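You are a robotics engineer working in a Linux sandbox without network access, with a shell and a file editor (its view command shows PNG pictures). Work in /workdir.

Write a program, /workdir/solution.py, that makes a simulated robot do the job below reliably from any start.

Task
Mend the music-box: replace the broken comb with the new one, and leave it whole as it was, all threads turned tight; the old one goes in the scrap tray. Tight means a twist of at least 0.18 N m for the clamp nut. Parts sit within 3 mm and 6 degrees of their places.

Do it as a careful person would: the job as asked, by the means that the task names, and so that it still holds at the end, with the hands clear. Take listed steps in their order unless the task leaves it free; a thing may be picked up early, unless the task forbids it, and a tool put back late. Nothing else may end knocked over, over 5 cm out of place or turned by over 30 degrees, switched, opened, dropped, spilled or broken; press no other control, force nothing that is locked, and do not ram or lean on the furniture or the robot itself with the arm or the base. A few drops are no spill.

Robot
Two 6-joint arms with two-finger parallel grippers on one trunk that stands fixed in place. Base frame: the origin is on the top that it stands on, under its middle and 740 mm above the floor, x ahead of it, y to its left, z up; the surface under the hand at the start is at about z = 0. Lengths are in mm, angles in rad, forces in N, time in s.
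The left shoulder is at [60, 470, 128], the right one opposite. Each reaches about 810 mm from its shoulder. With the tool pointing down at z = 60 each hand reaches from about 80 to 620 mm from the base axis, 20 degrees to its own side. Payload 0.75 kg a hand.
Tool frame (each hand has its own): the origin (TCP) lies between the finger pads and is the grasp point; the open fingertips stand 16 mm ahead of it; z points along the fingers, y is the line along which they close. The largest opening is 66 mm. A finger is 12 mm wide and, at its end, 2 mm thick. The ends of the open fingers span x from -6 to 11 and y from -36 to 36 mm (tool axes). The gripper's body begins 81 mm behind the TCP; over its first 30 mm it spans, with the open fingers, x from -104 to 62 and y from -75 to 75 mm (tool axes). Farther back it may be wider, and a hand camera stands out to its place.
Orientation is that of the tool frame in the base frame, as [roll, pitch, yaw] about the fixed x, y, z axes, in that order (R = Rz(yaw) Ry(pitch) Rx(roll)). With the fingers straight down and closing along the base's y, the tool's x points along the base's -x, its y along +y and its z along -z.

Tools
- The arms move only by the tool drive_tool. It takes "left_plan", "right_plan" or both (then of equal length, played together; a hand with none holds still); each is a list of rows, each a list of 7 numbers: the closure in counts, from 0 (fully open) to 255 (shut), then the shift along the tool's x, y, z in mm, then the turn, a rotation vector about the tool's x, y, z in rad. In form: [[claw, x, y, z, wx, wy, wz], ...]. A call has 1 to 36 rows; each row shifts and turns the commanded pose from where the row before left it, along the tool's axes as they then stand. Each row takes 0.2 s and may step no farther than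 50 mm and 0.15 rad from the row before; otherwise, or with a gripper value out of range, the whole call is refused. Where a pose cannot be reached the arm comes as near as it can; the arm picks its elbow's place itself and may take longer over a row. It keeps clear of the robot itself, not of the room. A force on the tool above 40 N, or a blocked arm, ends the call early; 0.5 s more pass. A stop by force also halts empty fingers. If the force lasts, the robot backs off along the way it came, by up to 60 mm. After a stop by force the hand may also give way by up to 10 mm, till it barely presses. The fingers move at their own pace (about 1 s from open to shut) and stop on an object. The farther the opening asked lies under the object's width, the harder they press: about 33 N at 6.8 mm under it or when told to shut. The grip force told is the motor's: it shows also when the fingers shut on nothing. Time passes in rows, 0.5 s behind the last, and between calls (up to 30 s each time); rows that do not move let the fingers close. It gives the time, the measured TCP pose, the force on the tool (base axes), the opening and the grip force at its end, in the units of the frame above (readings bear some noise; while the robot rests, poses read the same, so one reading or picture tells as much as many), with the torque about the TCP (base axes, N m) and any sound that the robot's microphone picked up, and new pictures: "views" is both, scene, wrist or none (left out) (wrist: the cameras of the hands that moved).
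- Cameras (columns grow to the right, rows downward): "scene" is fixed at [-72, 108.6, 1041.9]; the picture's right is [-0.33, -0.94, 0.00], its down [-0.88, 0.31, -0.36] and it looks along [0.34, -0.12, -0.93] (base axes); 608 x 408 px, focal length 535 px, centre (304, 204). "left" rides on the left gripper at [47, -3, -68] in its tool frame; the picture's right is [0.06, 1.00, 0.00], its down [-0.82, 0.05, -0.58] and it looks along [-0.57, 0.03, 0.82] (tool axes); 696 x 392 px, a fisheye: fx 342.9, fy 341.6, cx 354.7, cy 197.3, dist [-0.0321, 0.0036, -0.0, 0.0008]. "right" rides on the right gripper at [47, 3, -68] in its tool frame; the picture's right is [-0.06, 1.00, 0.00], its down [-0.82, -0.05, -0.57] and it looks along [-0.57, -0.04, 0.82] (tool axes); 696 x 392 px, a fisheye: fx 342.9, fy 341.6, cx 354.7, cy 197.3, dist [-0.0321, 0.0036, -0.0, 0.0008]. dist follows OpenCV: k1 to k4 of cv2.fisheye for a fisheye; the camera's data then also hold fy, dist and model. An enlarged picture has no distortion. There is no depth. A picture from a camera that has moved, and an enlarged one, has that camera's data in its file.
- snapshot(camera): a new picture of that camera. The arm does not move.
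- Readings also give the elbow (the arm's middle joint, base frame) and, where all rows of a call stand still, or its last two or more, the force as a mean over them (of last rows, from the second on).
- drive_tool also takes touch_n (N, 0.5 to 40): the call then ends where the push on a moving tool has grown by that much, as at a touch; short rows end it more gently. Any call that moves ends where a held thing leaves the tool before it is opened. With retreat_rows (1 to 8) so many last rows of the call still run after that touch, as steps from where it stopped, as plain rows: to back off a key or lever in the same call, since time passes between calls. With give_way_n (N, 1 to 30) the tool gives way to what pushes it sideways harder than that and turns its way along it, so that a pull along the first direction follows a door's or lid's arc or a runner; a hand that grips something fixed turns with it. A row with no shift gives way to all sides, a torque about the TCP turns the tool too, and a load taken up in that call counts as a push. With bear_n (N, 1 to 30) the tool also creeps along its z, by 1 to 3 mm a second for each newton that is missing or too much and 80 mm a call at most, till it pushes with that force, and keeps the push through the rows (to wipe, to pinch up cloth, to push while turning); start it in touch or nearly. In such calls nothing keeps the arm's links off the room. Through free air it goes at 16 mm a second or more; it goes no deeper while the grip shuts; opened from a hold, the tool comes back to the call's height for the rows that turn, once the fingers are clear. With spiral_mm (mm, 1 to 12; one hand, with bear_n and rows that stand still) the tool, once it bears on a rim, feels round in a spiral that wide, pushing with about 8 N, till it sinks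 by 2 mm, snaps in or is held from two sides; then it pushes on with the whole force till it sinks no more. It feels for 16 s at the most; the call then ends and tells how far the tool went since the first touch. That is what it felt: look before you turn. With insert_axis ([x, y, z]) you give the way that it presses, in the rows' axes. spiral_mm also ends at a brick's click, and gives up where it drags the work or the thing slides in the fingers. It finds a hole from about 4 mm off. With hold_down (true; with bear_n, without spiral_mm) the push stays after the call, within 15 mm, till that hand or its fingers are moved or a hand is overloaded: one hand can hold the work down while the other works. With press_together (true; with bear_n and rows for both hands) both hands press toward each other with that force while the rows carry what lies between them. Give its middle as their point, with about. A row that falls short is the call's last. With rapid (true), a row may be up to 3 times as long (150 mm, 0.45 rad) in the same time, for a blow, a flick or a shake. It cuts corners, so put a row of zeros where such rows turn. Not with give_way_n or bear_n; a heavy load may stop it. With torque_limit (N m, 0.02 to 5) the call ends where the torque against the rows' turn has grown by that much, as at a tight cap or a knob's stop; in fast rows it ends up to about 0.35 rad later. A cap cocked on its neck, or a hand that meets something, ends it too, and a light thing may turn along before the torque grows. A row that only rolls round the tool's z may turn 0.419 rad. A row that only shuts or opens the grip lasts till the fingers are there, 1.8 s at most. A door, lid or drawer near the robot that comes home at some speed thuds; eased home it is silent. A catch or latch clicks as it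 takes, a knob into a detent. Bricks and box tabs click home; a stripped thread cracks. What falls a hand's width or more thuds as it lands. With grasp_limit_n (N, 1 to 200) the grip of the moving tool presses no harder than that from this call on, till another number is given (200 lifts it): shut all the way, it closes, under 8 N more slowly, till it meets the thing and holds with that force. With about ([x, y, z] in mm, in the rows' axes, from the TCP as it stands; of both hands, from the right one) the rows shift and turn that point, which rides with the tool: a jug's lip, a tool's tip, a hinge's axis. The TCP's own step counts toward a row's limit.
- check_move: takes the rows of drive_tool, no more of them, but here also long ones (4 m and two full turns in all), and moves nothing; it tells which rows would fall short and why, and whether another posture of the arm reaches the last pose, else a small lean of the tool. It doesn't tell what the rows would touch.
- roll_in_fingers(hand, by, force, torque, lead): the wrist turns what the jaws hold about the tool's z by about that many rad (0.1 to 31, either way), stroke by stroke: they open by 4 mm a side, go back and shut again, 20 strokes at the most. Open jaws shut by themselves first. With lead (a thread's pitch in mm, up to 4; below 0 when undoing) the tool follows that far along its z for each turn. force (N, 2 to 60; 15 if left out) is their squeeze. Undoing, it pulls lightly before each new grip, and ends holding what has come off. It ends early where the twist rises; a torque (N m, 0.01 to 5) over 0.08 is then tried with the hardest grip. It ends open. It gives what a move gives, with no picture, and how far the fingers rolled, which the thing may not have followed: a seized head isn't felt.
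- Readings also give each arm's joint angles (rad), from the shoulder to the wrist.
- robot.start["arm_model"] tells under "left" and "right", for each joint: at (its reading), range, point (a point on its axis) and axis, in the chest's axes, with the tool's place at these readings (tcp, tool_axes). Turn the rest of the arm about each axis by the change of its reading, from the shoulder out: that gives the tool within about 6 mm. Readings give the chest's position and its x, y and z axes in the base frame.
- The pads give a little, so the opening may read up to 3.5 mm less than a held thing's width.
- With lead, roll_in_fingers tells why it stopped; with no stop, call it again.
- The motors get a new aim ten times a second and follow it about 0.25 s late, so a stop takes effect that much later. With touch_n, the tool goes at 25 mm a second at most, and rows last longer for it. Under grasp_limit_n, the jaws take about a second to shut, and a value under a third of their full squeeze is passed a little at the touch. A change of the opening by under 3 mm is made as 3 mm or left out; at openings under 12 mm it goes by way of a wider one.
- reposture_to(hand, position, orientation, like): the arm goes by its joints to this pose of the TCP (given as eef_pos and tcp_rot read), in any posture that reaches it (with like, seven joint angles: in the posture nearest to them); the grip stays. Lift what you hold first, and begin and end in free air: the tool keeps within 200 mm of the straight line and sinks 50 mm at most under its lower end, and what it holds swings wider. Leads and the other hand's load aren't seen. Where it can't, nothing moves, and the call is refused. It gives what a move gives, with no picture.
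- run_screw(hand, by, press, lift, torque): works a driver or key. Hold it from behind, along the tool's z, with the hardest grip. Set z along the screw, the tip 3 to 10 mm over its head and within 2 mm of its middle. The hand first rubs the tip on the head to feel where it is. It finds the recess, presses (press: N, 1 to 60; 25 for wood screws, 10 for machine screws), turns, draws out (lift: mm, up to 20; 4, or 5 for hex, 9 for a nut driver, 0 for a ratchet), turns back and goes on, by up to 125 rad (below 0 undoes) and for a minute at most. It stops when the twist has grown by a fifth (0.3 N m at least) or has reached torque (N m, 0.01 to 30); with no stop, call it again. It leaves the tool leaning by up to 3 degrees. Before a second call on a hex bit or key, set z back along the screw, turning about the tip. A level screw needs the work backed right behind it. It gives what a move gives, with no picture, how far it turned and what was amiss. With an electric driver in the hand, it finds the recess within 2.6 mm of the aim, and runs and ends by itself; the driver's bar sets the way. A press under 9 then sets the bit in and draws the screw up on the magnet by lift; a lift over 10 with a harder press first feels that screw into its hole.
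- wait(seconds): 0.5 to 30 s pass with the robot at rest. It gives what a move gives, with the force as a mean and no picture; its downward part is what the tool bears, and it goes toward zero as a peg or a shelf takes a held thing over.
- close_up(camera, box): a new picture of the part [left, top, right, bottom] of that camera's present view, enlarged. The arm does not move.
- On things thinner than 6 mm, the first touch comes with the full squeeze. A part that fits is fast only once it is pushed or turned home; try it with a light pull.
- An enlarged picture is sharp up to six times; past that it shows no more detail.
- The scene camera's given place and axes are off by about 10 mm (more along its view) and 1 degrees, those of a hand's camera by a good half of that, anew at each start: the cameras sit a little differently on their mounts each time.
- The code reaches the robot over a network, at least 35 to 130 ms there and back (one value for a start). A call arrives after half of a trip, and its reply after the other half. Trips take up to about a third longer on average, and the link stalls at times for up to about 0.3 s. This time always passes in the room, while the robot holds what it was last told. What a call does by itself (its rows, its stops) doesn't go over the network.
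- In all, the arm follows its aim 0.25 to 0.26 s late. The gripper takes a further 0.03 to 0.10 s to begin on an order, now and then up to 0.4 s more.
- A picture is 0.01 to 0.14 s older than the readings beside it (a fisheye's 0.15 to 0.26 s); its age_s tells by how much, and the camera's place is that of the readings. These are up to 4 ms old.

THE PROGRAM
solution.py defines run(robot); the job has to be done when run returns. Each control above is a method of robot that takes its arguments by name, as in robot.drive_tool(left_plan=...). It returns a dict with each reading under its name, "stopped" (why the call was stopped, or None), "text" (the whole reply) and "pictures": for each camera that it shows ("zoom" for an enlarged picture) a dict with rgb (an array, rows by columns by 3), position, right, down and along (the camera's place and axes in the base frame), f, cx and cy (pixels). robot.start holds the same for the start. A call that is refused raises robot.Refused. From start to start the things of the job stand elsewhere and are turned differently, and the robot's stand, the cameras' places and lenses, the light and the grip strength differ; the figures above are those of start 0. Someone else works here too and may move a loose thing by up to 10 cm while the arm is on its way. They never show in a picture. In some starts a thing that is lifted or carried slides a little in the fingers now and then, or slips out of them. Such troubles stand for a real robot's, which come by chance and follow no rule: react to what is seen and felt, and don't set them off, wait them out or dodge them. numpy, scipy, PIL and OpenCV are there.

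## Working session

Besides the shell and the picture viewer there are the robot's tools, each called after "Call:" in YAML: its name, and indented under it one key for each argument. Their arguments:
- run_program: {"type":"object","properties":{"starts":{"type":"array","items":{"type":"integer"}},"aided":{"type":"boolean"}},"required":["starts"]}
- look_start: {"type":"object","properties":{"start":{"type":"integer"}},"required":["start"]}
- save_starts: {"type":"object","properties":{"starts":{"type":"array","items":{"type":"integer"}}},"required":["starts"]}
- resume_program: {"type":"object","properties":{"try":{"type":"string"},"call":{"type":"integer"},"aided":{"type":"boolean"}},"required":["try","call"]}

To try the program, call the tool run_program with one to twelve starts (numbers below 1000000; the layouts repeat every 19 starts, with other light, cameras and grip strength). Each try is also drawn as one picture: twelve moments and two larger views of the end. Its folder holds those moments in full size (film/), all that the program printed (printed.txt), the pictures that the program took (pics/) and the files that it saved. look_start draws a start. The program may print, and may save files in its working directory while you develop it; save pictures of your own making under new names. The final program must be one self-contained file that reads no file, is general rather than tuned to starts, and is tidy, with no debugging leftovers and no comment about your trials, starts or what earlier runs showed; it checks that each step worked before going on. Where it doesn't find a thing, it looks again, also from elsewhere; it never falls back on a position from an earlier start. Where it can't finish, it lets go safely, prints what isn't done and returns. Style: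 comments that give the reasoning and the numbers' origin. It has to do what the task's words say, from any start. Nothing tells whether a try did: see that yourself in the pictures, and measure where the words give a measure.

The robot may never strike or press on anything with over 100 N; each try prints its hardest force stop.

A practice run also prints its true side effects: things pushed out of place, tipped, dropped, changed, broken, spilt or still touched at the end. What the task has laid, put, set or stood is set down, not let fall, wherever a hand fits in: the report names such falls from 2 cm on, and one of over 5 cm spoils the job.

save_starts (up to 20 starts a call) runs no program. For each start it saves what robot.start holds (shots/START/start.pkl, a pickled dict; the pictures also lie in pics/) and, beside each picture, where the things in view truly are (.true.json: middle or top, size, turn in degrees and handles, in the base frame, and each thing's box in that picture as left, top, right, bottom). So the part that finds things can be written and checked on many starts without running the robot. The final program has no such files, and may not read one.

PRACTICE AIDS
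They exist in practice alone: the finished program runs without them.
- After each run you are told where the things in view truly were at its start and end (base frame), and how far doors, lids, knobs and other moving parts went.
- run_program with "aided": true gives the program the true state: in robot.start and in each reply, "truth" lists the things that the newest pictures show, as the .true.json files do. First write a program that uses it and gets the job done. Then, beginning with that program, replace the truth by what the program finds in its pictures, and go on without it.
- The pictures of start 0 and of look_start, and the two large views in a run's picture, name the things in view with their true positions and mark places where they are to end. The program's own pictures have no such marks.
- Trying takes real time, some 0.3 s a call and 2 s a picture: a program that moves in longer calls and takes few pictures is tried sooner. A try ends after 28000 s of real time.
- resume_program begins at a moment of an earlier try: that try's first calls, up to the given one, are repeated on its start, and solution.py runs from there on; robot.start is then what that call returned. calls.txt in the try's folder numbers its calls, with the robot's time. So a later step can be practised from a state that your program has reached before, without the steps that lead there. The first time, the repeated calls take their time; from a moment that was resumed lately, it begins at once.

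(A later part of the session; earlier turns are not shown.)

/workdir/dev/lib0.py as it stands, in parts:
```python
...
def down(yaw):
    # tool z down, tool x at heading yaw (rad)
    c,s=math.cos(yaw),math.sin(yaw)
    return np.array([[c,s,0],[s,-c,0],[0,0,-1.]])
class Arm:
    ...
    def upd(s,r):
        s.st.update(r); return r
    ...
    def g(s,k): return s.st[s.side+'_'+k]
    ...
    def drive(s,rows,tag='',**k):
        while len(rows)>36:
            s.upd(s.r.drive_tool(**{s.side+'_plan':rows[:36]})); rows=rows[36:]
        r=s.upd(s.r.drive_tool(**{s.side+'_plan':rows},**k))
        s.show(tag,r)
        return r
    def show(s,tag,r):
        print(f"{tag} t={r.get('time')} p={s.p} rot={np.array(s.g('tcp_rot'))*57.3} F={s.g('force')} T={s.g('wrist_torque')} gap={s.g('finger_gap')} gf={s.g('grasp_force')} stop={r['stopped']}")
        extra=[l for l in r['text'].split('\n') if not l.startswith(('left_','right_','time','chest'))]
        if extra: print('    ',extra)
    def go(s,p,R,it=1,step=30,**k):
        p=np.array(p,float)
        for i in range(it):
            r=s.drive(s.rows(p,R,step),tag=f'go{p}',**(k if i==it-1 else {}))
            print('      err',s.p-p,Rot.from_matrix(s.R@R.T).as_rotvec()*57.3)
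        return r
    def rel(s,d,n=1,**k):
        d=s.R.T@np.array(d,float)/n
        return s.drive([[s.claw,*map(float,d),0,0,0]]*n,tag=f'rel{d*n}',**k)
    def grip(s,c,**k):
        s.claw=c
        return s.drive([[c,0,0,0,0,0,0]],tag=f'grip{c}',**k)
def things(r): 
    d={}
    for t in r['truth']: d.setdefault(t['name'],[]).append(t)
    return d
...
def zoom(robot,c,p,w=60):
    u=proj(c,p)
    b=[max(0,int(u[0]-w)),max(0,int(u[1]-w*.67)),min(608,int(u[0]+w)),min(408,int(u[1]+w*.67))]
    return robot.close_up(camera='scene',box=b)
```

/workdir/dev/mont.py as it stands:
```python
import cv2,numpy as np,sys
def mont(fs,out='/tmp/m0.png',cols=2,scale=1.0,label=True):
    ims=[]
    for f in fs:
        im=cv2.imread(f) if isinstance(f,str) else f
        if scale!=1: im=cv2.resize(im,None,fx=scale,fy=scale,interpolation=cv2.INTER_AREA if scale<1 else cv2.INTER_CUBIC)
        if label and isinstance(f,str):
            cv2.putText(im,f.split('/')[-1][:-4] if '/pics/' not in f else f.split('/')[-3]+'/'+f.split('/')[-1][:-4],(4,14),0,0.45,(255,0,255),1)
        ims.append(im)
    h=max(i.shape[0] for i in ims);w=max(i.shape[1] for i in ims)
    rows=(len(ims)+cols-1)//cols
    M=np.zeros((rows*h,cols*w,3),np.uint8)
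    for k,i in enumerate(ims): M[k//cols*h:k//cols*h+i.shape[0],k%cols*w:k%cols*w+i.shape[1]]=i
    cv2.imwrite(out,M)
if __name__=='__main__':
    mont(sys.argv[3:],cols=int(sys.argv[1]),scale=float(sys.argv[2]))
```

View /tmp/m0.png

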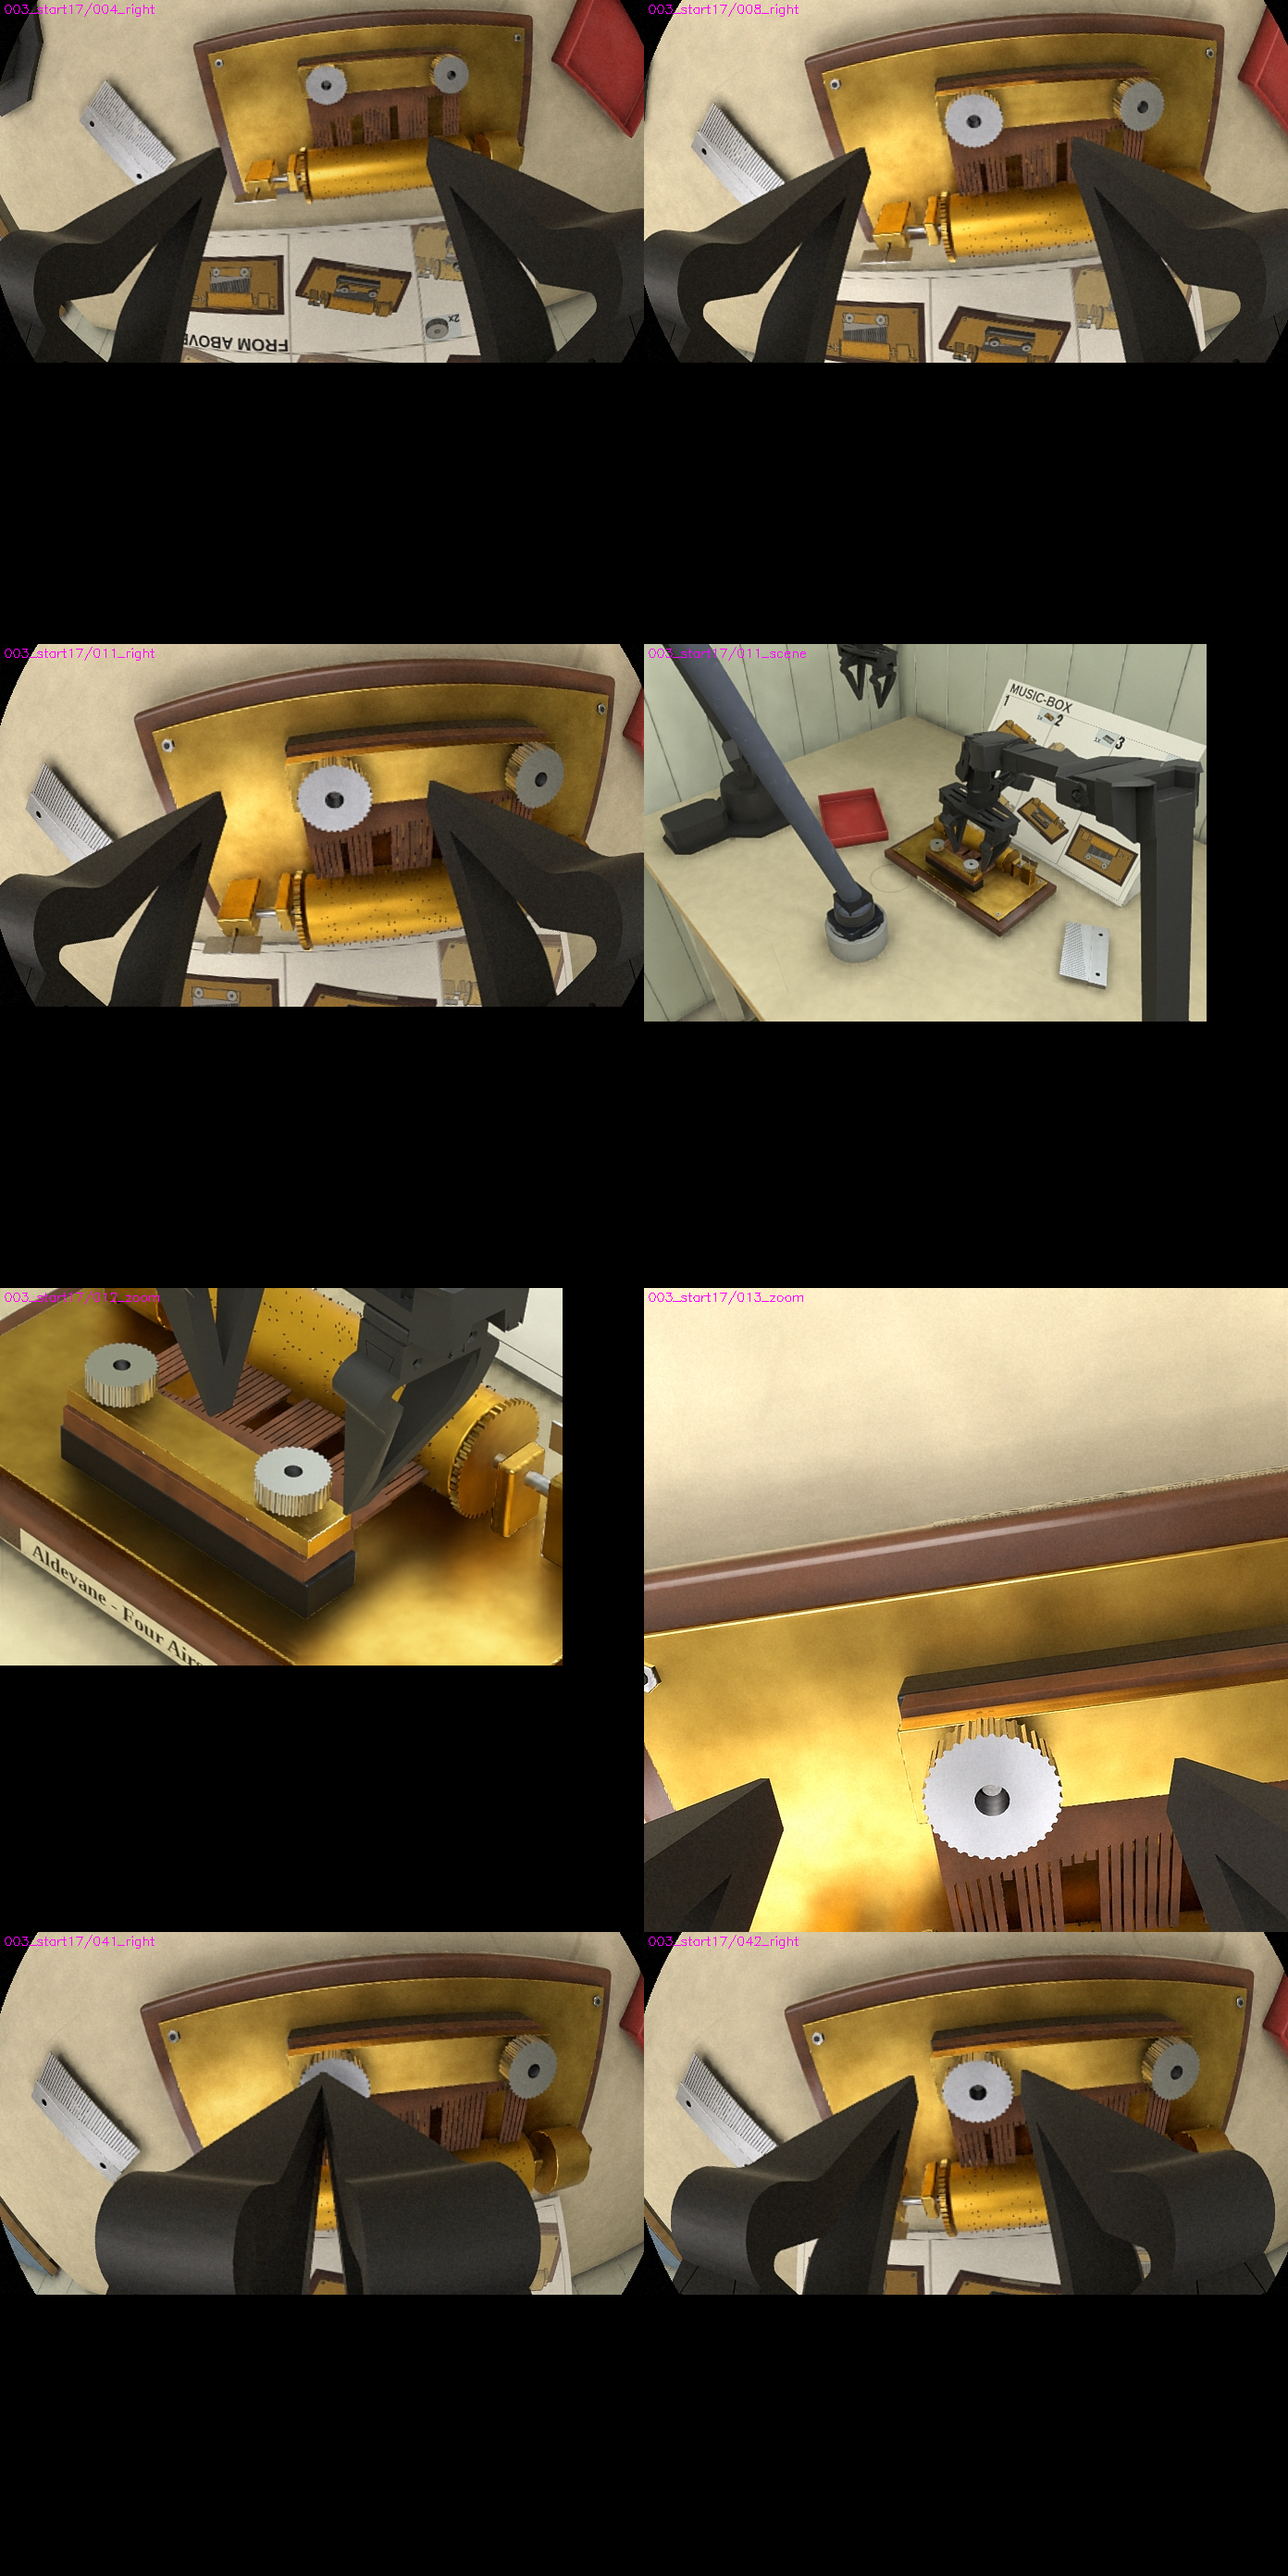

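```bash
cd /workdir; sed -i "s/if not l.startswith(('left_','right_','time','chest'))/if not l.startswith(('left_','right_','time','chest','left joints','right joints'))/" dev/lib0.py
cat > dev/e2.py <<'EOF'
def run(robot):
    st=dict(robot.start); T=things(st); sc=st['pictures']['scene']
    A=Arm(robot,'right',st); L=Arm(robot,'left',st)
    c=T['new comb'][0]; yaw=math.radians(c['yaw']); c0=np.array(c['centre'])
    ex=np.array([math.cos(yaw),math.sin(yaw),0]); ey=np.array([-ex[1],ex[0],0])
    R=down(yaw+math.pi)
    A.claw=255
    A.go(c0+[0,0,120],R,1,views='wrist')
    for lx,ly in ((0,-21),(0,50),(0,22),(0,5),(0,-3)):
        p=c0+lx*ex+ly*ey
        A.go([p[0],p[1],45],R,2)
        for k in range(12):
            r=A.rel([0,0,-3],1)
            if A.g('force')[2]>13: break
        r=A.rel([0,0,0],1,views='wrist')
        r=zoom(robot,sc,c0,55)
        print(lx,ly,things(r).get('new comb'))
        A.rel([0,0,40],2)
EOF
cat dev/lib0.py dev/e2.py > solution.py
```

```text
(no output)
```

Call:
run_program:
  starts: [17]
  aided: true

```text
start 17: the program ran to its end; ended at 61 s after 76 calls; force stops 0; side effects: none; picture: runs/004_start17/film.png
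truly, at the start (base frame, mm): musical box middle [247.0, -10.0, 40.0], turned -89.0 degrees; new comb middle [246.0, -274.0, 5.0], turned 30.0 degrees; clamp bar middle [211.0, -10.0, 56.0], turned -89.0 degrees; clamp nut middle [210.0, 32.0, 67.0], turned -89.0 degrees; clamp nut middle [212.0, -52.0, 67.0], turned -89.0 degrees; broken comb middle [232.0, -10.0, 47.0], turned -89.0 degrees; scrap tray inside top [195.0, 287.0, 4.0], turned -118.0 degrees; leaflet middle [481.0, -50.0, 133.0], turned -91.0 degrees; scrap tray middle [195.0, 287.0, 13.0], turned -118.0 degrees
truly, at the end (base frame, mm): musical box middle [247.0, -10.0, 40.0], turned -89.0 degrees; new comb middle [246.0, -274.0, 5.0], turned 30.0 degrees; clamp bar middle [211.0, -10.0, 56.0], turned -89.0 degrees; clamp nut middle [210.0, 32.0, 67.0], turned -89.0 degrees; clamp nut middle [212.0, -52.0, 67.0], turned -89.0 degrees; broken comb middle [232.0, -10.0, 47.0], turned -89.0 degrees; scrap tray inside top [195.0, 287.0, 4.0], turned -118.0 degrees; scrap tray middle [195.0, 287.0, 13.0], turned -118.0 degrees; leaflet middle [481.0, -50.0, 133.0], turned -91.0 degrees
0.84   0.22 -39.99] t=49.6 p=[ 246.5 -267.9   52. ] rot=[-179.92   -0.23 -150.01] F=[1.0, 0.3, -7.0] T=[0.18, -0.19, -0.03] gap=0.0 gf=25.6 stop=None
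go[ 247.5 -276.6   45. ] t=50.4 p=[ 247.9 -273.8   48.3] rot=[ 179.98    0.11 -150.01] F=[5.6, 7.3, -1.7] T=[-0.2, 0.17, 0.0] gap=0.0 gf=26.0 stop=None
      err [0.4 2.8 3.3] [ 0.09 -0.08 -0.  ]
go[ 247.5 -276.6   45. ] t=51.2 p=[ 247.9 -276.7   46.1] rot=[ 179.98    0.4  -149.78] F=[5.7, 7.2, -2.2] T=[-0.26, 0.16, 0.01] gap=0.0 gf=25.8 stop=None
      err [ 0.4 -0.1  1.1] [ 0.23 -0.33  0.23]
rel[ 0.02 -0.    3.  ] t=52.0 p=[ 248.7 -276.7   44.3] rot=[ 179.81    0.8  -149.78] F=[2.3, 4.1, 2.0] T=[-0.28, 0.18, 0.0] gap=0.0 gf=25.8 stop=None
rel[ 0.04 -0.01  3.  ] t=52.8 p=[ 249.7 -276.6   44. ] rot=[ 179.75    1.2  -149.78] F=[1.1, 1.9, 5.4] T=[-0.3, 0.18, 0.05] gap=0.0 gf=25.3 stop=None
rel[ 0.06 -0.01  3.  ] t=53.6 p=[ 250.4 -275.8   40.4] rot=[ 179.75    1.2  -149.9 ] F=[1.3, 1.6, 5.7] T=[-0.24, 0.19, 0.06] gap=0.0 gf=26.4 stop=None
rel[ 0.06 -0.01  3.  ] t=54.4 p=[ 250.3 -276.1   37.7] rot=[ 179.75    1.2  -149.9 ] F=[1.1, 0.4, 4.7] T=[-0.22, 0.12, 0.04] gap=0.0 gf=26.3 stop=None
rel[ 0.06 -0.01  3.  ] t=55.3 p=[ 250.4 -275.7   35.2] rot=[ 179.75    1.2  -149.9 ] F=[0.9, 0.6, 4.1] T=[-0.26, 0.21, 0.07] gap=0.0 gf=25.7 stop=None
rel[ 0.06 -0.01  3.  ] t=56.1 p=[ 250.4 -276.    31.6] rot=[ 179.75    1.2  -149.9 ] F=[0.1, 0.0, 4.3] T=[-0.22, 0.18, 0.04] gap=0.0 gf=25.6 stop=None
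rel[ 0.06 -0.01  3.  ] t=56.9 p=[ 250.4 -275.8   29.2] rot=[ 179.69    1.32 -149.9 ] F=[0.1, 0.9, 5.5] T=[-0.24, 0.2, 0.02] gap=0.0 gf=26.3 stop=None
rel[ 0.07 -0.02  3.  ] t=57.7 p=[ 250.7 -275.7   26.8] rot=[ 179.69    1.32 -149.9 ] F=[1.0, 1.2, 4.1] T=[-0.25, 0.17, 0.07] gap=0.0 gf=25.5 stop=None
rel[ 0.07 -0.02  3.  ] t=58.5 p=[ 249.7 -274.5   24.1] rot=[ 179.52    1.32 -149.78] F=[-0.2, 0.4, 9.8] T=[-0.26, 0.21, -0.01] gap=0.0 gf=25.7 stop=None
rel[ 0.07 -0.03  3.  ] t=59.3 p=[ 249.7 -274.5   24. ] rot=[ 179.52    1.38 -149.78] F=[-2.7, -1.9, 24.6] T=[-0.31, 0.36, 0.0] gap=0.0 gf=25.7 stop=None
rel[0. 0. 0.] t=60.1 p=[ 249.7 -274.5   23.9] rot=[ 179.52    1.38 -149.78] F=[-3.9, -1.5, 24.5] T=[-0.32, 0.38, -0.05] gap=0.0 gf=25.7 stop=None
0 -3 [{'name': 'new comb', 'centre': [245.0, -273.0, 4.0], 'size': [120.0, 68.0, 10.0], 'yaw': 30.0, 'tilt': 9, 'foot_top_z': [-7.0, 14.0]}]
rel[ -0.96   0.34 -39.99] t=61.2 p=[ 246.2 -281.    49.5] rot=[ 179.92    0.   -150.01] F=[0.5, 0.3, -7.4] T=[0.2, -0.14, -0.06] gap=0.0 gf=25.7 stop=None
```

```bash
cd /workdir; grep -B3 "new comb" runs/004_start17/printed.txt | cut -c1-190; python3 dev/mont.py 3 0.8 $(ls runs/004_start17/pics/*zoom.png) $(ls runs/004_start17/pics/*right.png | sed -n 2,5p)
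```

```text
rel[ 0.   -0.02  3.  ] t=9.1 p=[ 258.8 -293.3   27.2] rot=[ 179.64    0.   -149.5 ] F=[1.4, 0.4, 4.4] T=[-0.26, 0.18, 0.07] gap=0.0 gf=26.2 stop=None
rel[ 0.   -0.02  3.  ] t=9.9 p=[ 258.6 -293.1   25.5] rot=[ 179.64    0.11 -149.5 ] F=[1.0, 0.7, 13.7] T=[-0.24, 0.22, 0.05] gap=0.0 gf=25.7 stop=None
rel[0. 0. 0.] t=10.7 p=[ 258.6 -293.1   25.5] rot=[ 179.64    0.11 -149.5 ] F=[1.2, 2.4, 14.3] T=[-0.24, 0.27, 0.02] gap=0.0 gf=25.5 stop=None
0 -21 [{'name': 'new comb', 'centre': [246.0, -274.0, 5.0], 'size': [120.0, 68.0, 10.0], 'yaw': 30.0, 'tilt': 0, 'foot_top_z': [0.0, 10.0]}]
--
rel[ 0.05 -0.02  3.  ] t=22.7 p=[ 224.8 -224.8   15.7] rot=[ 179.69    0.92 -150.01] F=[1.1, 0.8, 4.4] T=[-0.27, 0.17, 0.06] gap=0.0 gf=25.3 stop=None
rel[ 0.05 -0.02  3.  ] t=23.5 p=[ 224.7 -224.8   15.6] rot=[ 179.69    0.92 -150.01] F=[-1.0, -3.1, 20.8] T=[-0.37, 0.22, 0.03] gap=0.0 gf=26.2 stop=None
rel[0. 0. 0.] t=24.3 p=[ 224.7 -224.8   15.6] rot=[ 179.69    0.92 -150.01] F=[-1.4, -2.5, 22.0] T=[-0.35, 0.26, 0.01] gap=0.0 gf=26.0 stop=None
0 50 [{'name': 'new comb', 'centre': [246.0, -274.0, 5.0], 'size': [120.0, 68.0, 10.0], 'yaw': 30.0, 'tilt': 0, 'foot_top_z': [0.0, 10.0]}]
--
rel[ 0.06 -0.03  3.  ] t=35.1 p=[ 235.8 -254.4   20.4] rot=[ 179.41    1.09 -150.01] F=[0.3, 0.2, 8.0] T=[-0.21, 0.22, 0.02] gap=0.0 gf=26.3 stop=None
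rel[ 0.06 -0.03  3.  ] t=35.9 p=[ 235.7 -254.4   20.2] rot=[ 179.41    1.09 -150.01] F=[-1.5, -1.4, 16.5] T=[-0.29, 0.25, 0.06] gap=0.0 gf=25.7 stop=None
rel[0. 0. 0.] t=36.7 p=[ 235.7 -254.4   20.2] rot=[ 179.41    1.09 -150.01] F=[-2.4, -2.1, 17.2] T=[-0.26, 0.24, -0.02] gap=0.0 gf=25.4 stop=None
0 22 [{'name': 'new comb', 'centre': [245.0, -273.0, 4.0], 'size': [120.0, 68.0, 10.0], 'yaw': 30.0, 'tilt': 9, 'foot_top_z': [-7.0, 14.0]}]
--
rel[ 0.06 -0.01  3.  ] t=46.8 p=[ 250.  -263.7   22.9] rot=[ 179.69    1.09 -150.13] F=[-0.7, 1.7, 5.3] T=[-0.23, 0.18, -0.01] gap=0.0 gf=25.5 stop=None
rel[ 0.06 -0.02  3.  ] t=47.6 p=[ 250.  -263.7   22.7] rot=[ 179.69    1.2  -150.13] F=[-1.5, -0.8, 20.7] T=[-0.35, 0.29, -0.01] gap=0.0 gf=25.7 stop=None
rel[0. 0. 0.] t=48.5 p=[ 250.  -263.7   22.7] rot=[ 179.69    1.2  -150.13] F=[-0.5, -1.4, 19.3] T=[-0.3, 0.3, 0.02] gap=0.0 gf=25.5 stop=None
0 5 [{'name': 'new comb', 'centre': [245.0, -273.0, 4.0], 'size': [120.0, 68.0, 10.0], 'yaw': 30.0, 'tilt': 9, 'foot_top_z': [-7.0, 14.0]}]
--
rel[ 0.07 -0.02  3.  ] t=58.5 p=[ 249.7 -274.5   24.1] rot=[ 179.52    1.32 -149.78] F=[-0.2, 0.4, 9.8] T=[-0.26, 0.21, -0.01] gap=0.0 gf=25.7 stop=None
rel[ 0.07 -0.03  3.  ] t=59.3 p=[ 249.7 -274.5   24. ] rot=[ 179.52    1.38 -149.78] F=[-2.7, -1.9, 24.6] T=[-0.31, 0.36, 0.0] gap=0.0 gf=25.7 stop=None
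rel[0. 0. 0.] t=60.1 p=[ 249.7 -274.5   23.9] rot=[ 179.52    1.38 -149.78] F=[-3.9, -1.5, 24.5] T=[-0.32, 0.38, -0.05] gap=0.0 gf=25.7 stop=None
0 -3 [{'name': 'new comb', 'centre': [245.0, -273.0, 4.0], 'size': [120.0, 68.0, 10.0], 'yaw': 30.0, 'tilt': 9, 'foot_top_z': [-7.0, 14.0]}]
```

View /tmp/m0.png

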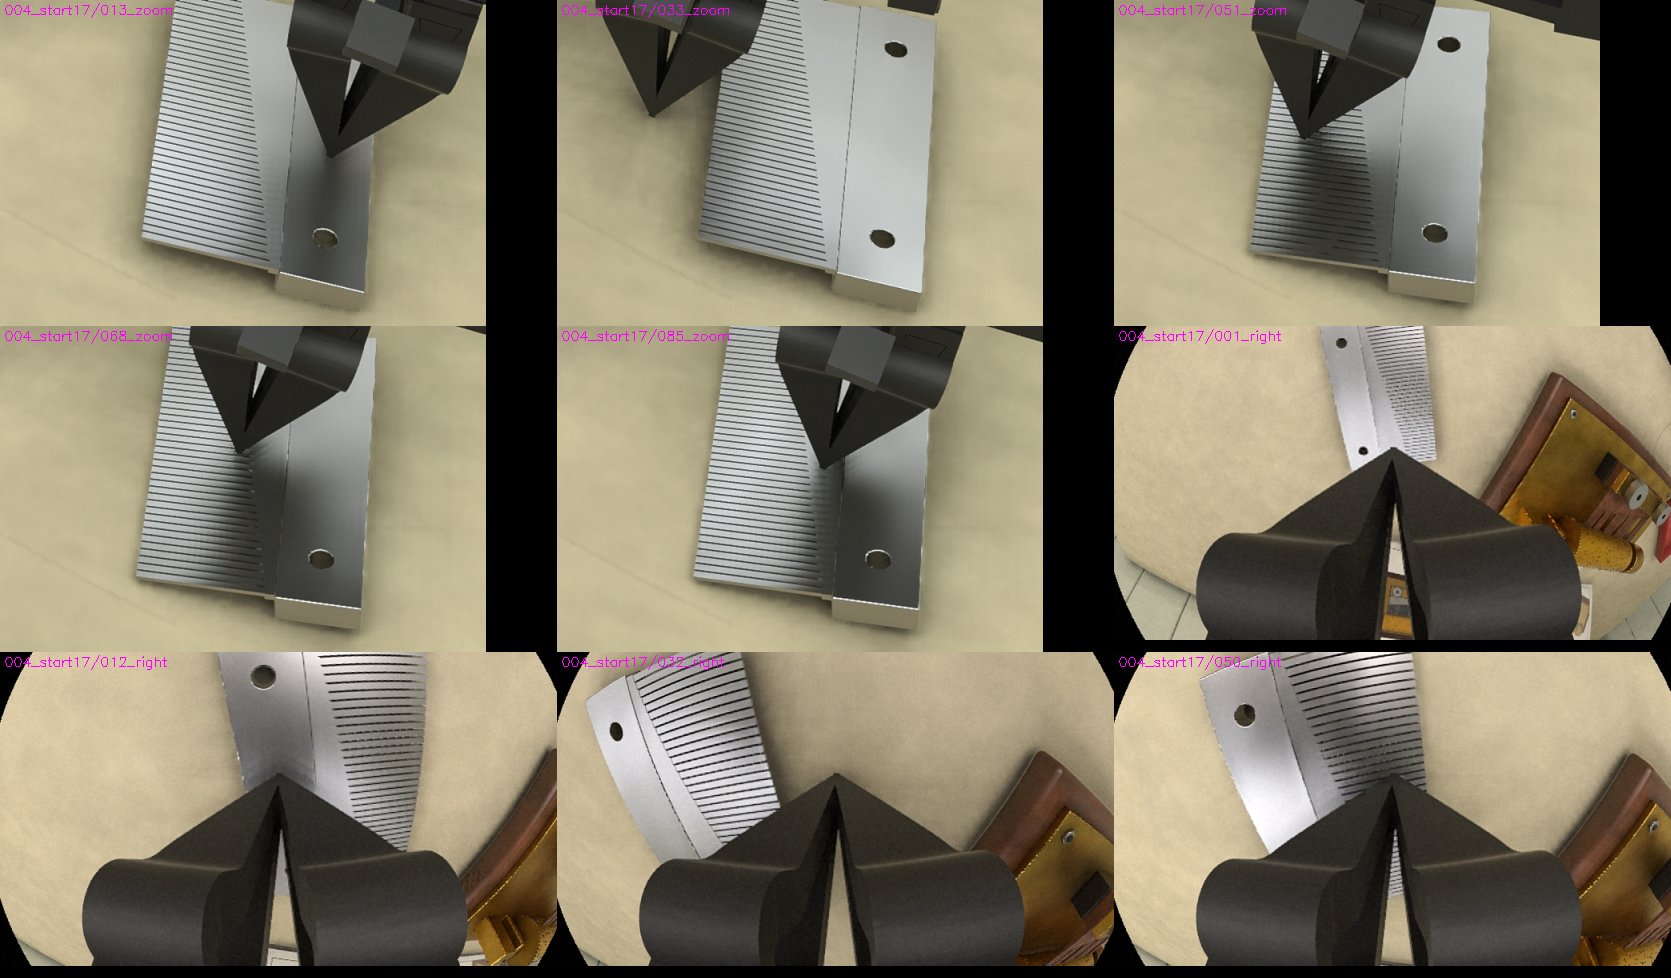

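```bash
cd /workdir
cat > dev/e3.py <<'EOF'
import pickle
def run(robot):
    st=dict(robot.start); log=[]
    A=Arm(robot,'right',st); L=Arm(robot,'left',st)
    A.show=lambda *a: None
    def d(rows,**k):
        r=A.drive(rows,**k); log.append((rows,{k:v for k,v in r.items() if k!='pictures'}))
    def w(t):
        r=A.upd(robot.wait(seconds=t)); log.append(([],{k:v for k,v in r.items() if k!='pictures'}))
    log.append(([],{k:v for k,v in st.items() if k!='pictures'}))
    Z=[0,0,0,0,0,0,0]
    d([Z]); w(1)
    d(A.rows(np.array([230,-100,150.]),down(math.pi)))
    for i in range(3): w(1)
    for i in range(3): d([Z])
    rng=np.random.default_rng(0)
    for ax in (1,2,3):
        for s in (1,-1):
            r=list(Z); r[ax]=20*s; d([r]); d([Z]); w(1); w(3)
            r=list(Z); r[ax]=-1.*s
            for i in range(10): d([r])
    for i in range(40):
        d([[0,*map(float,rng.normal(0,3,3)),*map(float,rng.normal(0,0.01,3))]])
    # decaying dither
    for rep in range(4):
        d([[0,*map(float,rng.normal(0,10,3)),0,0,0]])
        rows=[];prev=np.zeros(3)
        for i in range(16):
            a=6*(1-i/15); cur=a*np.array([math.cos(i*math.pi/2),math.sin(i*math.pi/2),(-1)**i])
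            rows.append([0,*map(float,cur-prev),0,0,0]); prev=cur
        d(rows); w(1)
    pickle.dump(log,open('log.pkl','wb'))
EOF
cat dev/lib0.py dev/e3.py > solution.py
```

```text
(no output)
```

Call:
run_program:
  starts: [3]

```text
start 3: the program ran to its end; ended at 152 s after 145 calls; force stops 0; side effects: none; picture: runs/005_start3/film.png
truly, at the start (base frame, mm): musical box middle [234.0, -164.0, 40.0], turned -76.0 degrees; new comb middle [270.0, -414.0, 5.0], turned 144.0 degrees; clamp bar middle [200.0, -173.0, 56.0], turned -76.0 degrees; clamp nut middle [189.0, -132.0, 67.0], turned -76.0 degrees; clamp nut middle [210.0, -214.0, 67.0], turned -76.0 degrees; broken comb middle [220.0, -168.0, 47.0], turned -76.0 degrees; scrap tray inside top [211.0, 210.0, 4.0], turned -58.0 degrees; leaflet middle [495.0, -82.0, 133.0], turned -88.0 degrees; scrap tray middle [211.0, 210.0, 13.0], turned -58.0 degrees
truly, at the end (base frame, mm): musical box middle [234.0, -164.0, 40.0], turned -76.0 degrees; new comb middle [270.0, -414.0, 5.0], turned 144.0 degrees; clamp bar middle [200.0, -173.0, 56.0], turned -76.0 degrees; clamp nut middle [189.0, -132.0, 67.0], turned -76.0 degrees; clamp nut middle [210.0, -214.0, 67.0], turned -76.0 degrees; broken comb middle [220.0, -168.0, 47.0], turned -76.0 degrees; scrap tray inside top [211.0, 210.0, 4.0], turned -58.0 degrees; leaflet middle [495.0, -82.0, 133.0], turned -88.0 degrees; scrap tray middle [211.0, 210.0, 13.0], turned -58.0 degrees
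```

```bash
cd /workdir; cat > dev/kin.py <<'EOF'
import numpy as np
from scipy.spatial.transform import Rotation as Rot
np.set_printoptions(precision=2,suppress=True,linewidth=200)
J=[0,1,3,4,5,6]
class Kin:
    def __init__(s,st,side):
        m=st['arm_model'][side]; C=np.array(st['chest axes']).T; c=np.array(st['chest position'])
        s.at=np.array(m['at'])[J]; s.pt=np.array(m['point'])[J]@C.T+c; ax=np.array(m['axis'])[J]@C.T
        s.ax=ax/np.linalg.norm(ax,axis=1)[:,None]; s.p0=C@np.array(m['tcp'])+c
        s.R0=Rot.from_matrix(C@np.array(m['tool_axes']).T).as_matrix(); s.range=np.array(m['range'])[J]
    def fk(s,q):
        R=np.eye(3);t=np.zeros(3);A=[];P=[]
        for i in range(6):
            A.append(R@s.ax[i]);P.append(R@s.pt[i]+t)
            Ri=Rot.from_rotvec(s.ax[i]*(q[i]-s.at[i])).as_matrix()
            t=R@(s.pt[i]-Ri@s.pt[i])+t; R=R@Ri
        p=R@s.p0+t; A=np.array(A)
        return p,R@s.R0,np.vstack([np.cross(A,p-np.array(P)).T,A.T])
    def ik(s,p,R,q):
        q=np.array(q,float)
        for _ in range(20):
            p1,R1,Jm=s.fk(q); e=np.r_[p-p1,Rot.from_matrix(R@R1.T).as_rotvec()]
            q+=np.linalg.solve(Jm,e)
            if np.abs(e).max()<1e-6:break
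        return q
EOF
cat > dev/an3.py <<'EOF'
import pickle,sys;sys.path.insert(0,'dev')
from kin import *
log=pickle.load(open('runs/005_start3/log.pkl','rb'))
st=log[0][1];K=Kin(st,'right')
pose=lambda r:(np.array(r['right_eef_pos']),Rot.from_euler('xyz',r['right_tcp_rot']).as_matrix())
p,R=pose(st);q=K.at
for n,(rows,r) in enumerate(log):
    for w in rows:
        p=p+R@np.array(w[1:4]);R=R@Rot.from_rotvec(w[4:]).as_matrix()
    pm,Rm=pose(r); q=K.ik(pm,Rm,np.array(r['right_joint angles'])[J]); qc=K.ik(p,R,q)
    Jm=K.fk(q)[2]; tau=(Jm*np.array([1e-3]*3+[1]*3)[:,None]).T@np.r_[r['right_force'],r['right_wrist_torque']]
    if n<42 or n>130: print(n,len(rows),np.array(rows[0][1:4]) if rows else 'wait', 'pm',pm,'e',pm-p,'dq',np.round((qc-q)*1000,1),'tau',tau)
EOF
python3 dev/an3.py
```

```text
0 0 wait pm [ 390.1 -410.6  260.9] e [0. 0. 0.] dq [ 0. -0.  0.  0. -0.  0.] tau [-0.02 -0.03 -0.23  0.   -0.16 -0.02]
1 1 [0 0 0] pm [ 390.1 -410.9  260.9] e [ 0.  -0.3  0. ] dq [ 0.3  0.1 -0.1  1.  -0.2  1.6] tau [-0.25 -0.   -0.94 -0.05 -0.56 -0.02]
2 0 wait pm [ 390.1 -410.9  260.8] e [ 0.  -0.3 -0.1] dq [ 0.3  0.1 -0.4  1.   0.2  1.6] tau [-0.14 -0.29 -1.11  0.03 -0.54 -0.  ]
3 13 [12.2  23.98  8.51] pm [ 229.8 -104.2  149. ] e [-0.57 -4.8  -1.41] dq [ -0.7   4.7 -11.4   8.9  -7.5   0.3] tau [ 0.03  0.71  3.22  0.11  2.21 -0.01]
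4 0 wait pm [ 230.5 -104.1  149. ] e [ 0.13 -4.7  -1.41] dq [ -0.1   4.  -10.5  10.8  -7.   -0.5] tau [-0.23  0.56  2.64  0.03  1.86  0.03]
5 0 wait pm [ 230.6 -103.8  149.1] e [ 0.23 -4.4  -1.31] dq [-0.6  3.3 -9.2 11.7 -7.2 -2.4] tau [ 0.08  0.52  2.52  0.19  1.79 -0.  ]
6 0 wait pm [ 230.7 -103.6  149.2] e [ 0.33 -4.2  -1.21] dq [-0.6  2.7 -7.9 11.7 -7.8 -2.4] tau [-0.11  0.54  2.46  0.06  1.72  0.01]
7 1 [0 0 0] pm [ 230.7 -103.5  149.1] e [ 0.33 -4.1  -1.31] dq [-0.7  2.3 -7.8 11.7 -7.6 -2.5] tau [-0.05  0.39  2.34  0.05  1.68 -0.  ]
8 1 [0 0 0] pm [ 230.8 -103.4  149.1] e [ 0.43 -4.   -1.31] dq [-0.2  3.1 -8.8 10.9 -5.5 -1.8] tau [-0.13  0.12  1.98  0.04  1.54 -0.  ]
9 1 [0 0 0] pm [ 230.8 -103.3  149.1] e [ 0.43 -3.9  -1.31] dq [-0.3  2.8 -8.4 10.9 -5.6 -1.9] tau [-0.13  0.39  2.    0.06  1.42  0.03]
10 1 [20  0  0] pm [ 210.8 -101.   142.8] e [ 0.43 -1.63 -7.61] dq [ -3.4 -16.7  -3.3  12.1  -3.9  -3.3] tau [-0.13  0.16 -3.59  0.04 -2.38  0.  ]
11 1 [0 0 0] pm [ 210.7 -101.4  142.9] e [ 0.33 -2.03 -7.51] dq [ -3.3 -15.3  -4.9  12.1  -3.7  -3.2] tau [ 0.2   0.12 -3.52  0.19 -2.31  0.  ]
12 0 wait pm [ 210.6 -101.5  142.9] e [ 0.23 -2.13 -7.51] dq [ -3.4 -14.9  -5.5  12.1  -3.6  -3.3] tau [ 0.1   0.54 -2.76  0.17 -2.01  0.04]
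13 0 wait pm [ 210.5 -101.7  143.2] e [ 0.13 -2.33 -7.21] dq [ -3.4 -13.9  -5.7  12.1  -4.2  -3.4] tau [ 0.15 -0.11 -2.72  0.12 -1.66 -0.  ]
14 1 [-1.  0.  0.] pm [ 210.5 -101.7  143.3] e [-0.87 -2.32 -7.11] dq [ -5.6 -12.1  -8.   11.7  -3.   -5.4] tau [-0.37  1.22 -0.45 -0.09 -0.84  0.01]
15 1 [-1.  0.  0.] pm [ 210.7 -101.7  143.4] e [-1.67 -2.32 -7.01] dq [ -7.4 -11.   -9.1  11.7  -2.9  -7.3] tau [ 0.19  1.21  0.32  0.16 -0.33  0.02]
16 1 [-1.  0.  0.] pm [ 210.8 -101.6  143.5] e [-2.57 -2.22 -6.91] dq [ -9.6 -10.1  -9.9  11.7  -2.9  -9.4] tau [ 0.08  0.83 -0.05  0.08 -0.41  0.01]
17 1 [-1.  0.  0.] pm [ 211.8 -101.3  144.1] e [-2.57 -1.92 -6.31] dq [-10.4  -8.8  -9.6  12.9  -1.9 -10.5] tau [-0.04  1.27  2.    0.06  0.64  0.03]
18 1 [-1.  0.  0.] pm [ 213.3 -101.5  145. ] e [-2.07 -2.12 -5.41] dq [-8.2 -7.2 -8.8 11.3 -2.9 -7.9] tau [-0.03  1.4   1.63  0.1   0.23  0.06]
19 1 [-1.  0.  0.] pm [ 213.6 -101.5  145.2] e [-2.77 -2.12 -5.21] dq [-10.6  -5.1 -11.   12.8  -1.1 -10.6] tau [0.47 1.5  2.2  0.33 0.6  0.04]
20 1 [-1.  0.  0.] pm [ 215.6 -101.4  145.8] e [-1.77 -2.02 -4.61] dq [ -8.   -4.9  -9.1  12.   -1.3 -10. ] tau [0.07 0.95 2.77 0.12 1.35 0.04]
21 1 [-1.  0.  0.] pm [ 215.7 -101.3  146. ] e [-2.67 -1.92 -4.41] dq [-10.1  -3.9  -9.8  12.   -1.6 -12.2] tau [0.03 0.73 2.45 0.1  1.25 0.04]
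22 1 [-1.  0.  0.] pm [ 218.  -101.7  146.5] e [-1.37 -2.32 -3.91] dq [ -7.3  -2.3 -10.3  13.2   0.   -8.4] tau [-0.06  1.    2.75  0.06  1.29  0.05]
23 1 [-1.  0.  0.] pm [ 218.7 -100.9  147.4] e [-1.67 -1.51 -3.01] dq [-8.2 -1.8 -7.9 12.  -0.1 -8. ] tau [0.1  0.93 2.81 0.08 1.26 0.01]
24 1 [-20   0   0] pm [ 240.  -101.5  150. ] e [-0.37 -2.09 -0.41] dq [-5.   2.1 -4.4 13.4 -4.3 -8.1] tau [0.01 0.9  3.42 0.09 1.76 0.01]
25 1 [0 0 0] pm [ 240.1 -101.4  150.2] e [-0.27 -1.99 -0.21] dq [-4.9  1.8 -3.3 13.4 -5.1 -8. ] tau [0.26 0.88 3.37 0.2  1.72 0.05]
26 0 wait pm [ 240.2 -101.2  150.3] e [-0.17 -1.79 -0.11] dq [-4.9  1.2 -2.1 13.4 -5.7 -7.9] tau [0.41 0.84 3.28 0.25 1.74 0.01]
27 0 wait pm [ 240.4 -100.8  150. ] e [ 0.03 -1.39 -0.41] dq [-4.4  0.7 -2.4 12.5 -3.  -7.4] tau [-0.35  0.55  2.53 -0.09  1.38  0.03]
28 1 [1. 0. 0.] pm [ 240.4 -100.8  150. ] e [ 1.03 -1.39 -0.41] dq [-2.2 -0.7 -0.4 12.5 -3.6 -5.2] tau [-0.05  0.05  1.19  0.02  0.76  0.01]
29 1 [1. 0. 0.] pm [ 240.2 -100.7  149.9] e [ 1.83 -1.29 -0.51] dq [-1.  -3.4  3.  13.4 -6.1 -2.9] tau [-0.21  0.29  2.25 -0.06  1.38 -0.02]
30 1 [1. 0. 0.] pm [ 239.4 -100.4  150. ] e [ 2.03 -0.99 -0.41] dq [-0.9 -4.5  4.9 13.4 -6.9 -2.8] tau [-0.23 -0.61 -0.67 -0.12 -0.17 -0.01]
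31 1 [1. 0. 0.] pm [ 238.3 -100.   150. ] e [ 1.93 -0.59 -0.41] dq [-1.5 -5.5  6.3 13.4 -7.4 -3.4] tau [ 0.01 -0.82 -1.5   0.03 -0.59  0.02]
32 1 [1. 0. 0.] pm [ 237.9 -100.7  149.1] e [ 2.53 -1.3  -1.31] dq [ 1.  -6.7  4.8 12.4 -7.4 -0.7] tau [-0.18 -0.87 -1.8  -0.08 -0.67  0.02]
33 1 [1. 0. 0.] pm [236.3 -99.9 149.1] e [ 1.93 -0.5  -1.31] dq [-1.1 -8.2  6.9 12.4 -8.1 -2.9] tau [ 0.11 -0.56 -1.7   0.1  -0.84  0.02]
34 1 [1. 0. 0.] pm [ 235.8 -100.1  148.7] e [ 2.43 -0.7  -1.71] dq [-0.2 -9.7  7.7 13.2 -9.1 -2.3] tau [-0.42 -0.42 -1.76 -0.25 -0.93 -0.01]
35 1 [1. 0. 0.] pm [ 235.1 -100.4  147.7] e [ 2.73 -1.   -2.71] dq [  1.4 -11.1   6.2  11.8  -8.    0.6] tau [-0.13 -0.92 -2.61 -0.04 -1.12 -0.01]
36 1 [1. 0. 0.] pm [ 234.  -100.4  147.8] e [ 2.63 -1.   -2.61] dq [  1.2 -10.9   6.2  11.8  -8.3   0.4] tau [-0.02 -0.74 -2.18 -0.04 -1.   -0.  ]
37 1 [1. 0. 0.] pm [232.1 -99.6 147.7] e [ 1.73 -0.2  -2.71] dq [ -2.  -13.3   9.1  12.5 -10.7  -2.9] tau [ 0.33 -0.95 -3.    0.21 -1.43  0.02]
38 1 [ 0 20  0] pm [231.2 -81.9 148.3] e [ 0.8  -2.5  -2.13] dq [-1.5  0.3 -7.7 12.2 -0.  -1. ] tau [-0.09  0.71  3.12 -0.02  1.67 -0.05]
39 1 [0 0 0] pm [231.4 -81.5 148.5] e [ 1.   -2.1  -1.93] dq [-1.5 -1.1 -5.1 12.2 -1.3 -1. ] tau [ 0.06  1.04  3.35  0.08  1.69 -0.01]
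40 0 wait pm [231.4 -81.4 148.6] e [ 1.   -2.   -1.83] dq [-1.6 -1.3 -4.4 12.2 -1.7 -1.1] tau [-0.29  0.45  2.88 -0.08  1.68 -0.02]
41 0 wait pm [231.4 -81.2 148.7] e [ 1.   -1.8  -1.73] dq [-1.8 -1.8 -3.3 12.2 -2.3 -1.2] tau [0.14 0.46 2.17 0.11 1.19 0.01]
131 1 [-1.95  2.03 -1.5 ] pm [234.2 -66.5 150.9] e [-0.01 -2.51 -2.37] dq [-4.2 -0.5 -7.6 14.1 -2.7 -6.4] tau [-0.41  0.9   3.52 -0.1   1.94 -0.03]
132 1 [-1.42 -3.01 -2.1 ] pm [235.6 -67.5 148. ] e [ 0.46 -0.28 -7.33] dq [ -7.1 -16.8  -0.5  18.9  -2.5  -5.8] tau [ 0.36 -0.23 -3.22 -0.11 -2.02 -0.04]
133 1 [-3.77 -3.55 -5.31] pm [237.4 -70.5 151.9] e [-0.63  0.97 -8.77] dq [ -3.8 -23.6   5.2   3.6  -6.9  -1.1] tau [ 0.49  0.36 -3.49  0.19 -2.49  0.07]
134 1 [12.97 -3.46  8.55] pm [227.6 -72.9 141. ] e [ 1.65  0.14 -9.43] dq [  1.3 -25.3   4.6   4.7  -4.8   4.4] tau [ 0.09  0.61 -3.21 -0.   -2.35  0.01]
135 16 [6. 0. 6.] pm [226.  -74.3 145.8] e [ 0.05 -1.26 -4.63] dq [ -2.6 -10.7  -0.2   8.3  -7.1  -1.4] tau [-0.08  0.71  0.6   0.06  0.11  0.03]
136 0 wait pm [226.1 -74.3 145.9] e [ 0.15 -1.26 -4.53] dq [ -2.7 -10.   -1.    9.1  -5.8  -1.7] tau [ 0.19  0.77  0.51  0.19 -0.01  0.03]
137 1 [-4.89 17.61  1.99] pm [231.6 -58.1 148.3] e [-1.   -2.19 -2.12] dq [-4.7 -0.2 -6.9 10.  -3.9 -6.1] tau [-0.17  0.74  3.48  0.15  1.99  0.04]
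138 16 [6. 0. 6.] pm [232.9 -57.  147.5] e [ 0.3  -1.09 -2.92] dq [-3.  -7.3  1.  10.3 -7.1 -2.5] tau [0.09 0.13 0.83 0.12 0.59 0.03]
139 0 wait pm [233.  -57.  147.5] e [ 0.4  -1.09 -2.92] dq [-2.8 -7.5  1.2 10.3 -7.2 -2.2] tau [-0.17  0.01  1.03  0.    0.79 -0.  ]
140 1 [-3.82 25.52 -3.24] pm [238.7 -35.1 153.1] e [ 0.43 -3.93 -3.  ] dq [ -0.3   3.2 -14.8   9.7   0.1  -1.5] tau [-0.36  0.81  3.19 -0.04  1.89 -0.04]
141 16 [6. 0. 6.] pm [239.4 -31.7 152.9] e [ 1.13 -0.53 -3.2 ] dq [ -1.5 -10.2   5.   10.   -8.2  -0.2] tau [-0.08 -0.18 -0.32 -0.06 -0.17  0.03]
142 0 wait pm [239.4 -31.7 152.8] e [ 1.13 -0.53 -3.3 ] dq [ -1.8 -11.7   7.   10.5 -10.8  -1.5] tau [-0.05 -0.66 -0.7  -0.09 -0.25 -0.01]
143 1 [-12.21   2.02  -0.39] pm [251.5 -32.  155.9] e [ 1.03 -1.61 -2.16] dq [-2.5 -4.  -1.3 14.  -5.2 -3.6] tau [-0.54  1.    3.73 -0.13  2.23 -0.04]
144 16 [6. 0. 6.] pm [250.8 -31.3 151.8] e [ 0.33 -0.91 -6.26] dq [ -2.9 -14.2   1.6  10.4  -7.8  -1.4] tau [ 0.08  0.54  0.69  0.01  0.31 -0.04]
145 0 wait pm [250.8 -31.3 152. ] e [ 0.33 -0.91 -6.06] dq [ -2.9 -14.1   2.1  10.3  -8.4  -1.3] tau [ 0.41  0.36  0.21  0.1   0.03 -0.02]
```

```bash
cd /workdir; cat >> dev/lib0.py <<'EOF'
def pitched(inward,phi,cam_in=True):
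    # tool z = down leaning toward 'inward' by phi; tool x toward inward if cam_in
    z=np.array([0,0,-1.])*math.cos(phi)+inward*math.sin(phi)
    x=inward*math.cos(phi)+np.array([0,0,1.])*math.sin(phi)
    if not cam_in: x=-x
    return np.column_stack([x,np.cross(z,x),z])
EOF
cat > dev/e4.py <<'EOF'
def run(robot):
    st=dict(robot.start); T=things(st); sc=st['pictures']['scene']
    A=Arm(robot,'right',st)
    for phi in (0,30):
        phi=math.radians(phi)
        c=things(robot.snapshot(camera='scene'))['new comb'][0]; yaw=math.radians(c['yaw']); c0=np.array(c['centre']); c0[2]=0
        ex=np.array([math.cos(yaw),math.sin(yaw),0]); ey=np.array([-ex[1],ex[0],0]); ez=np.array([0,0,1.])
        R=pitched(-ex,phi,True)
        A.claw=90
        tip=c0+72*ex-21*ey
        A.go(tip+ez*100-16*R[:,2],R,1,views='wrist')
        A.go(tip+ez*15-16*R[:,2],R,2,views='wrist')
        A.rel([0,0,-20],4,touch_n=6)
        A.rel([0,0,4],1)
        A.rel([0,0,0],1,views='wrist')
        A.rel(-ex*16,4,views='wrist')
        r=zoom(robot,sc,c0,65); print(things(r).get('new comb'))
        A.grip(255,views='wrist')
        r=zoom(robot,sc,c0,65); print(things(r).get('new comb'))
        A.rel([0,0,30],4,views='wrist')
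        r=zoom(robot,sc,c0,65); print(things(r).get('new comb'))
        A.rel([0,0,-30],4,touch_n=8)
        A.grip(90)
        A.rel([0,0,60],4)
EOF
cat dev/lib0.py dev/e4.py > solution.py
```

```text
(no output)
```

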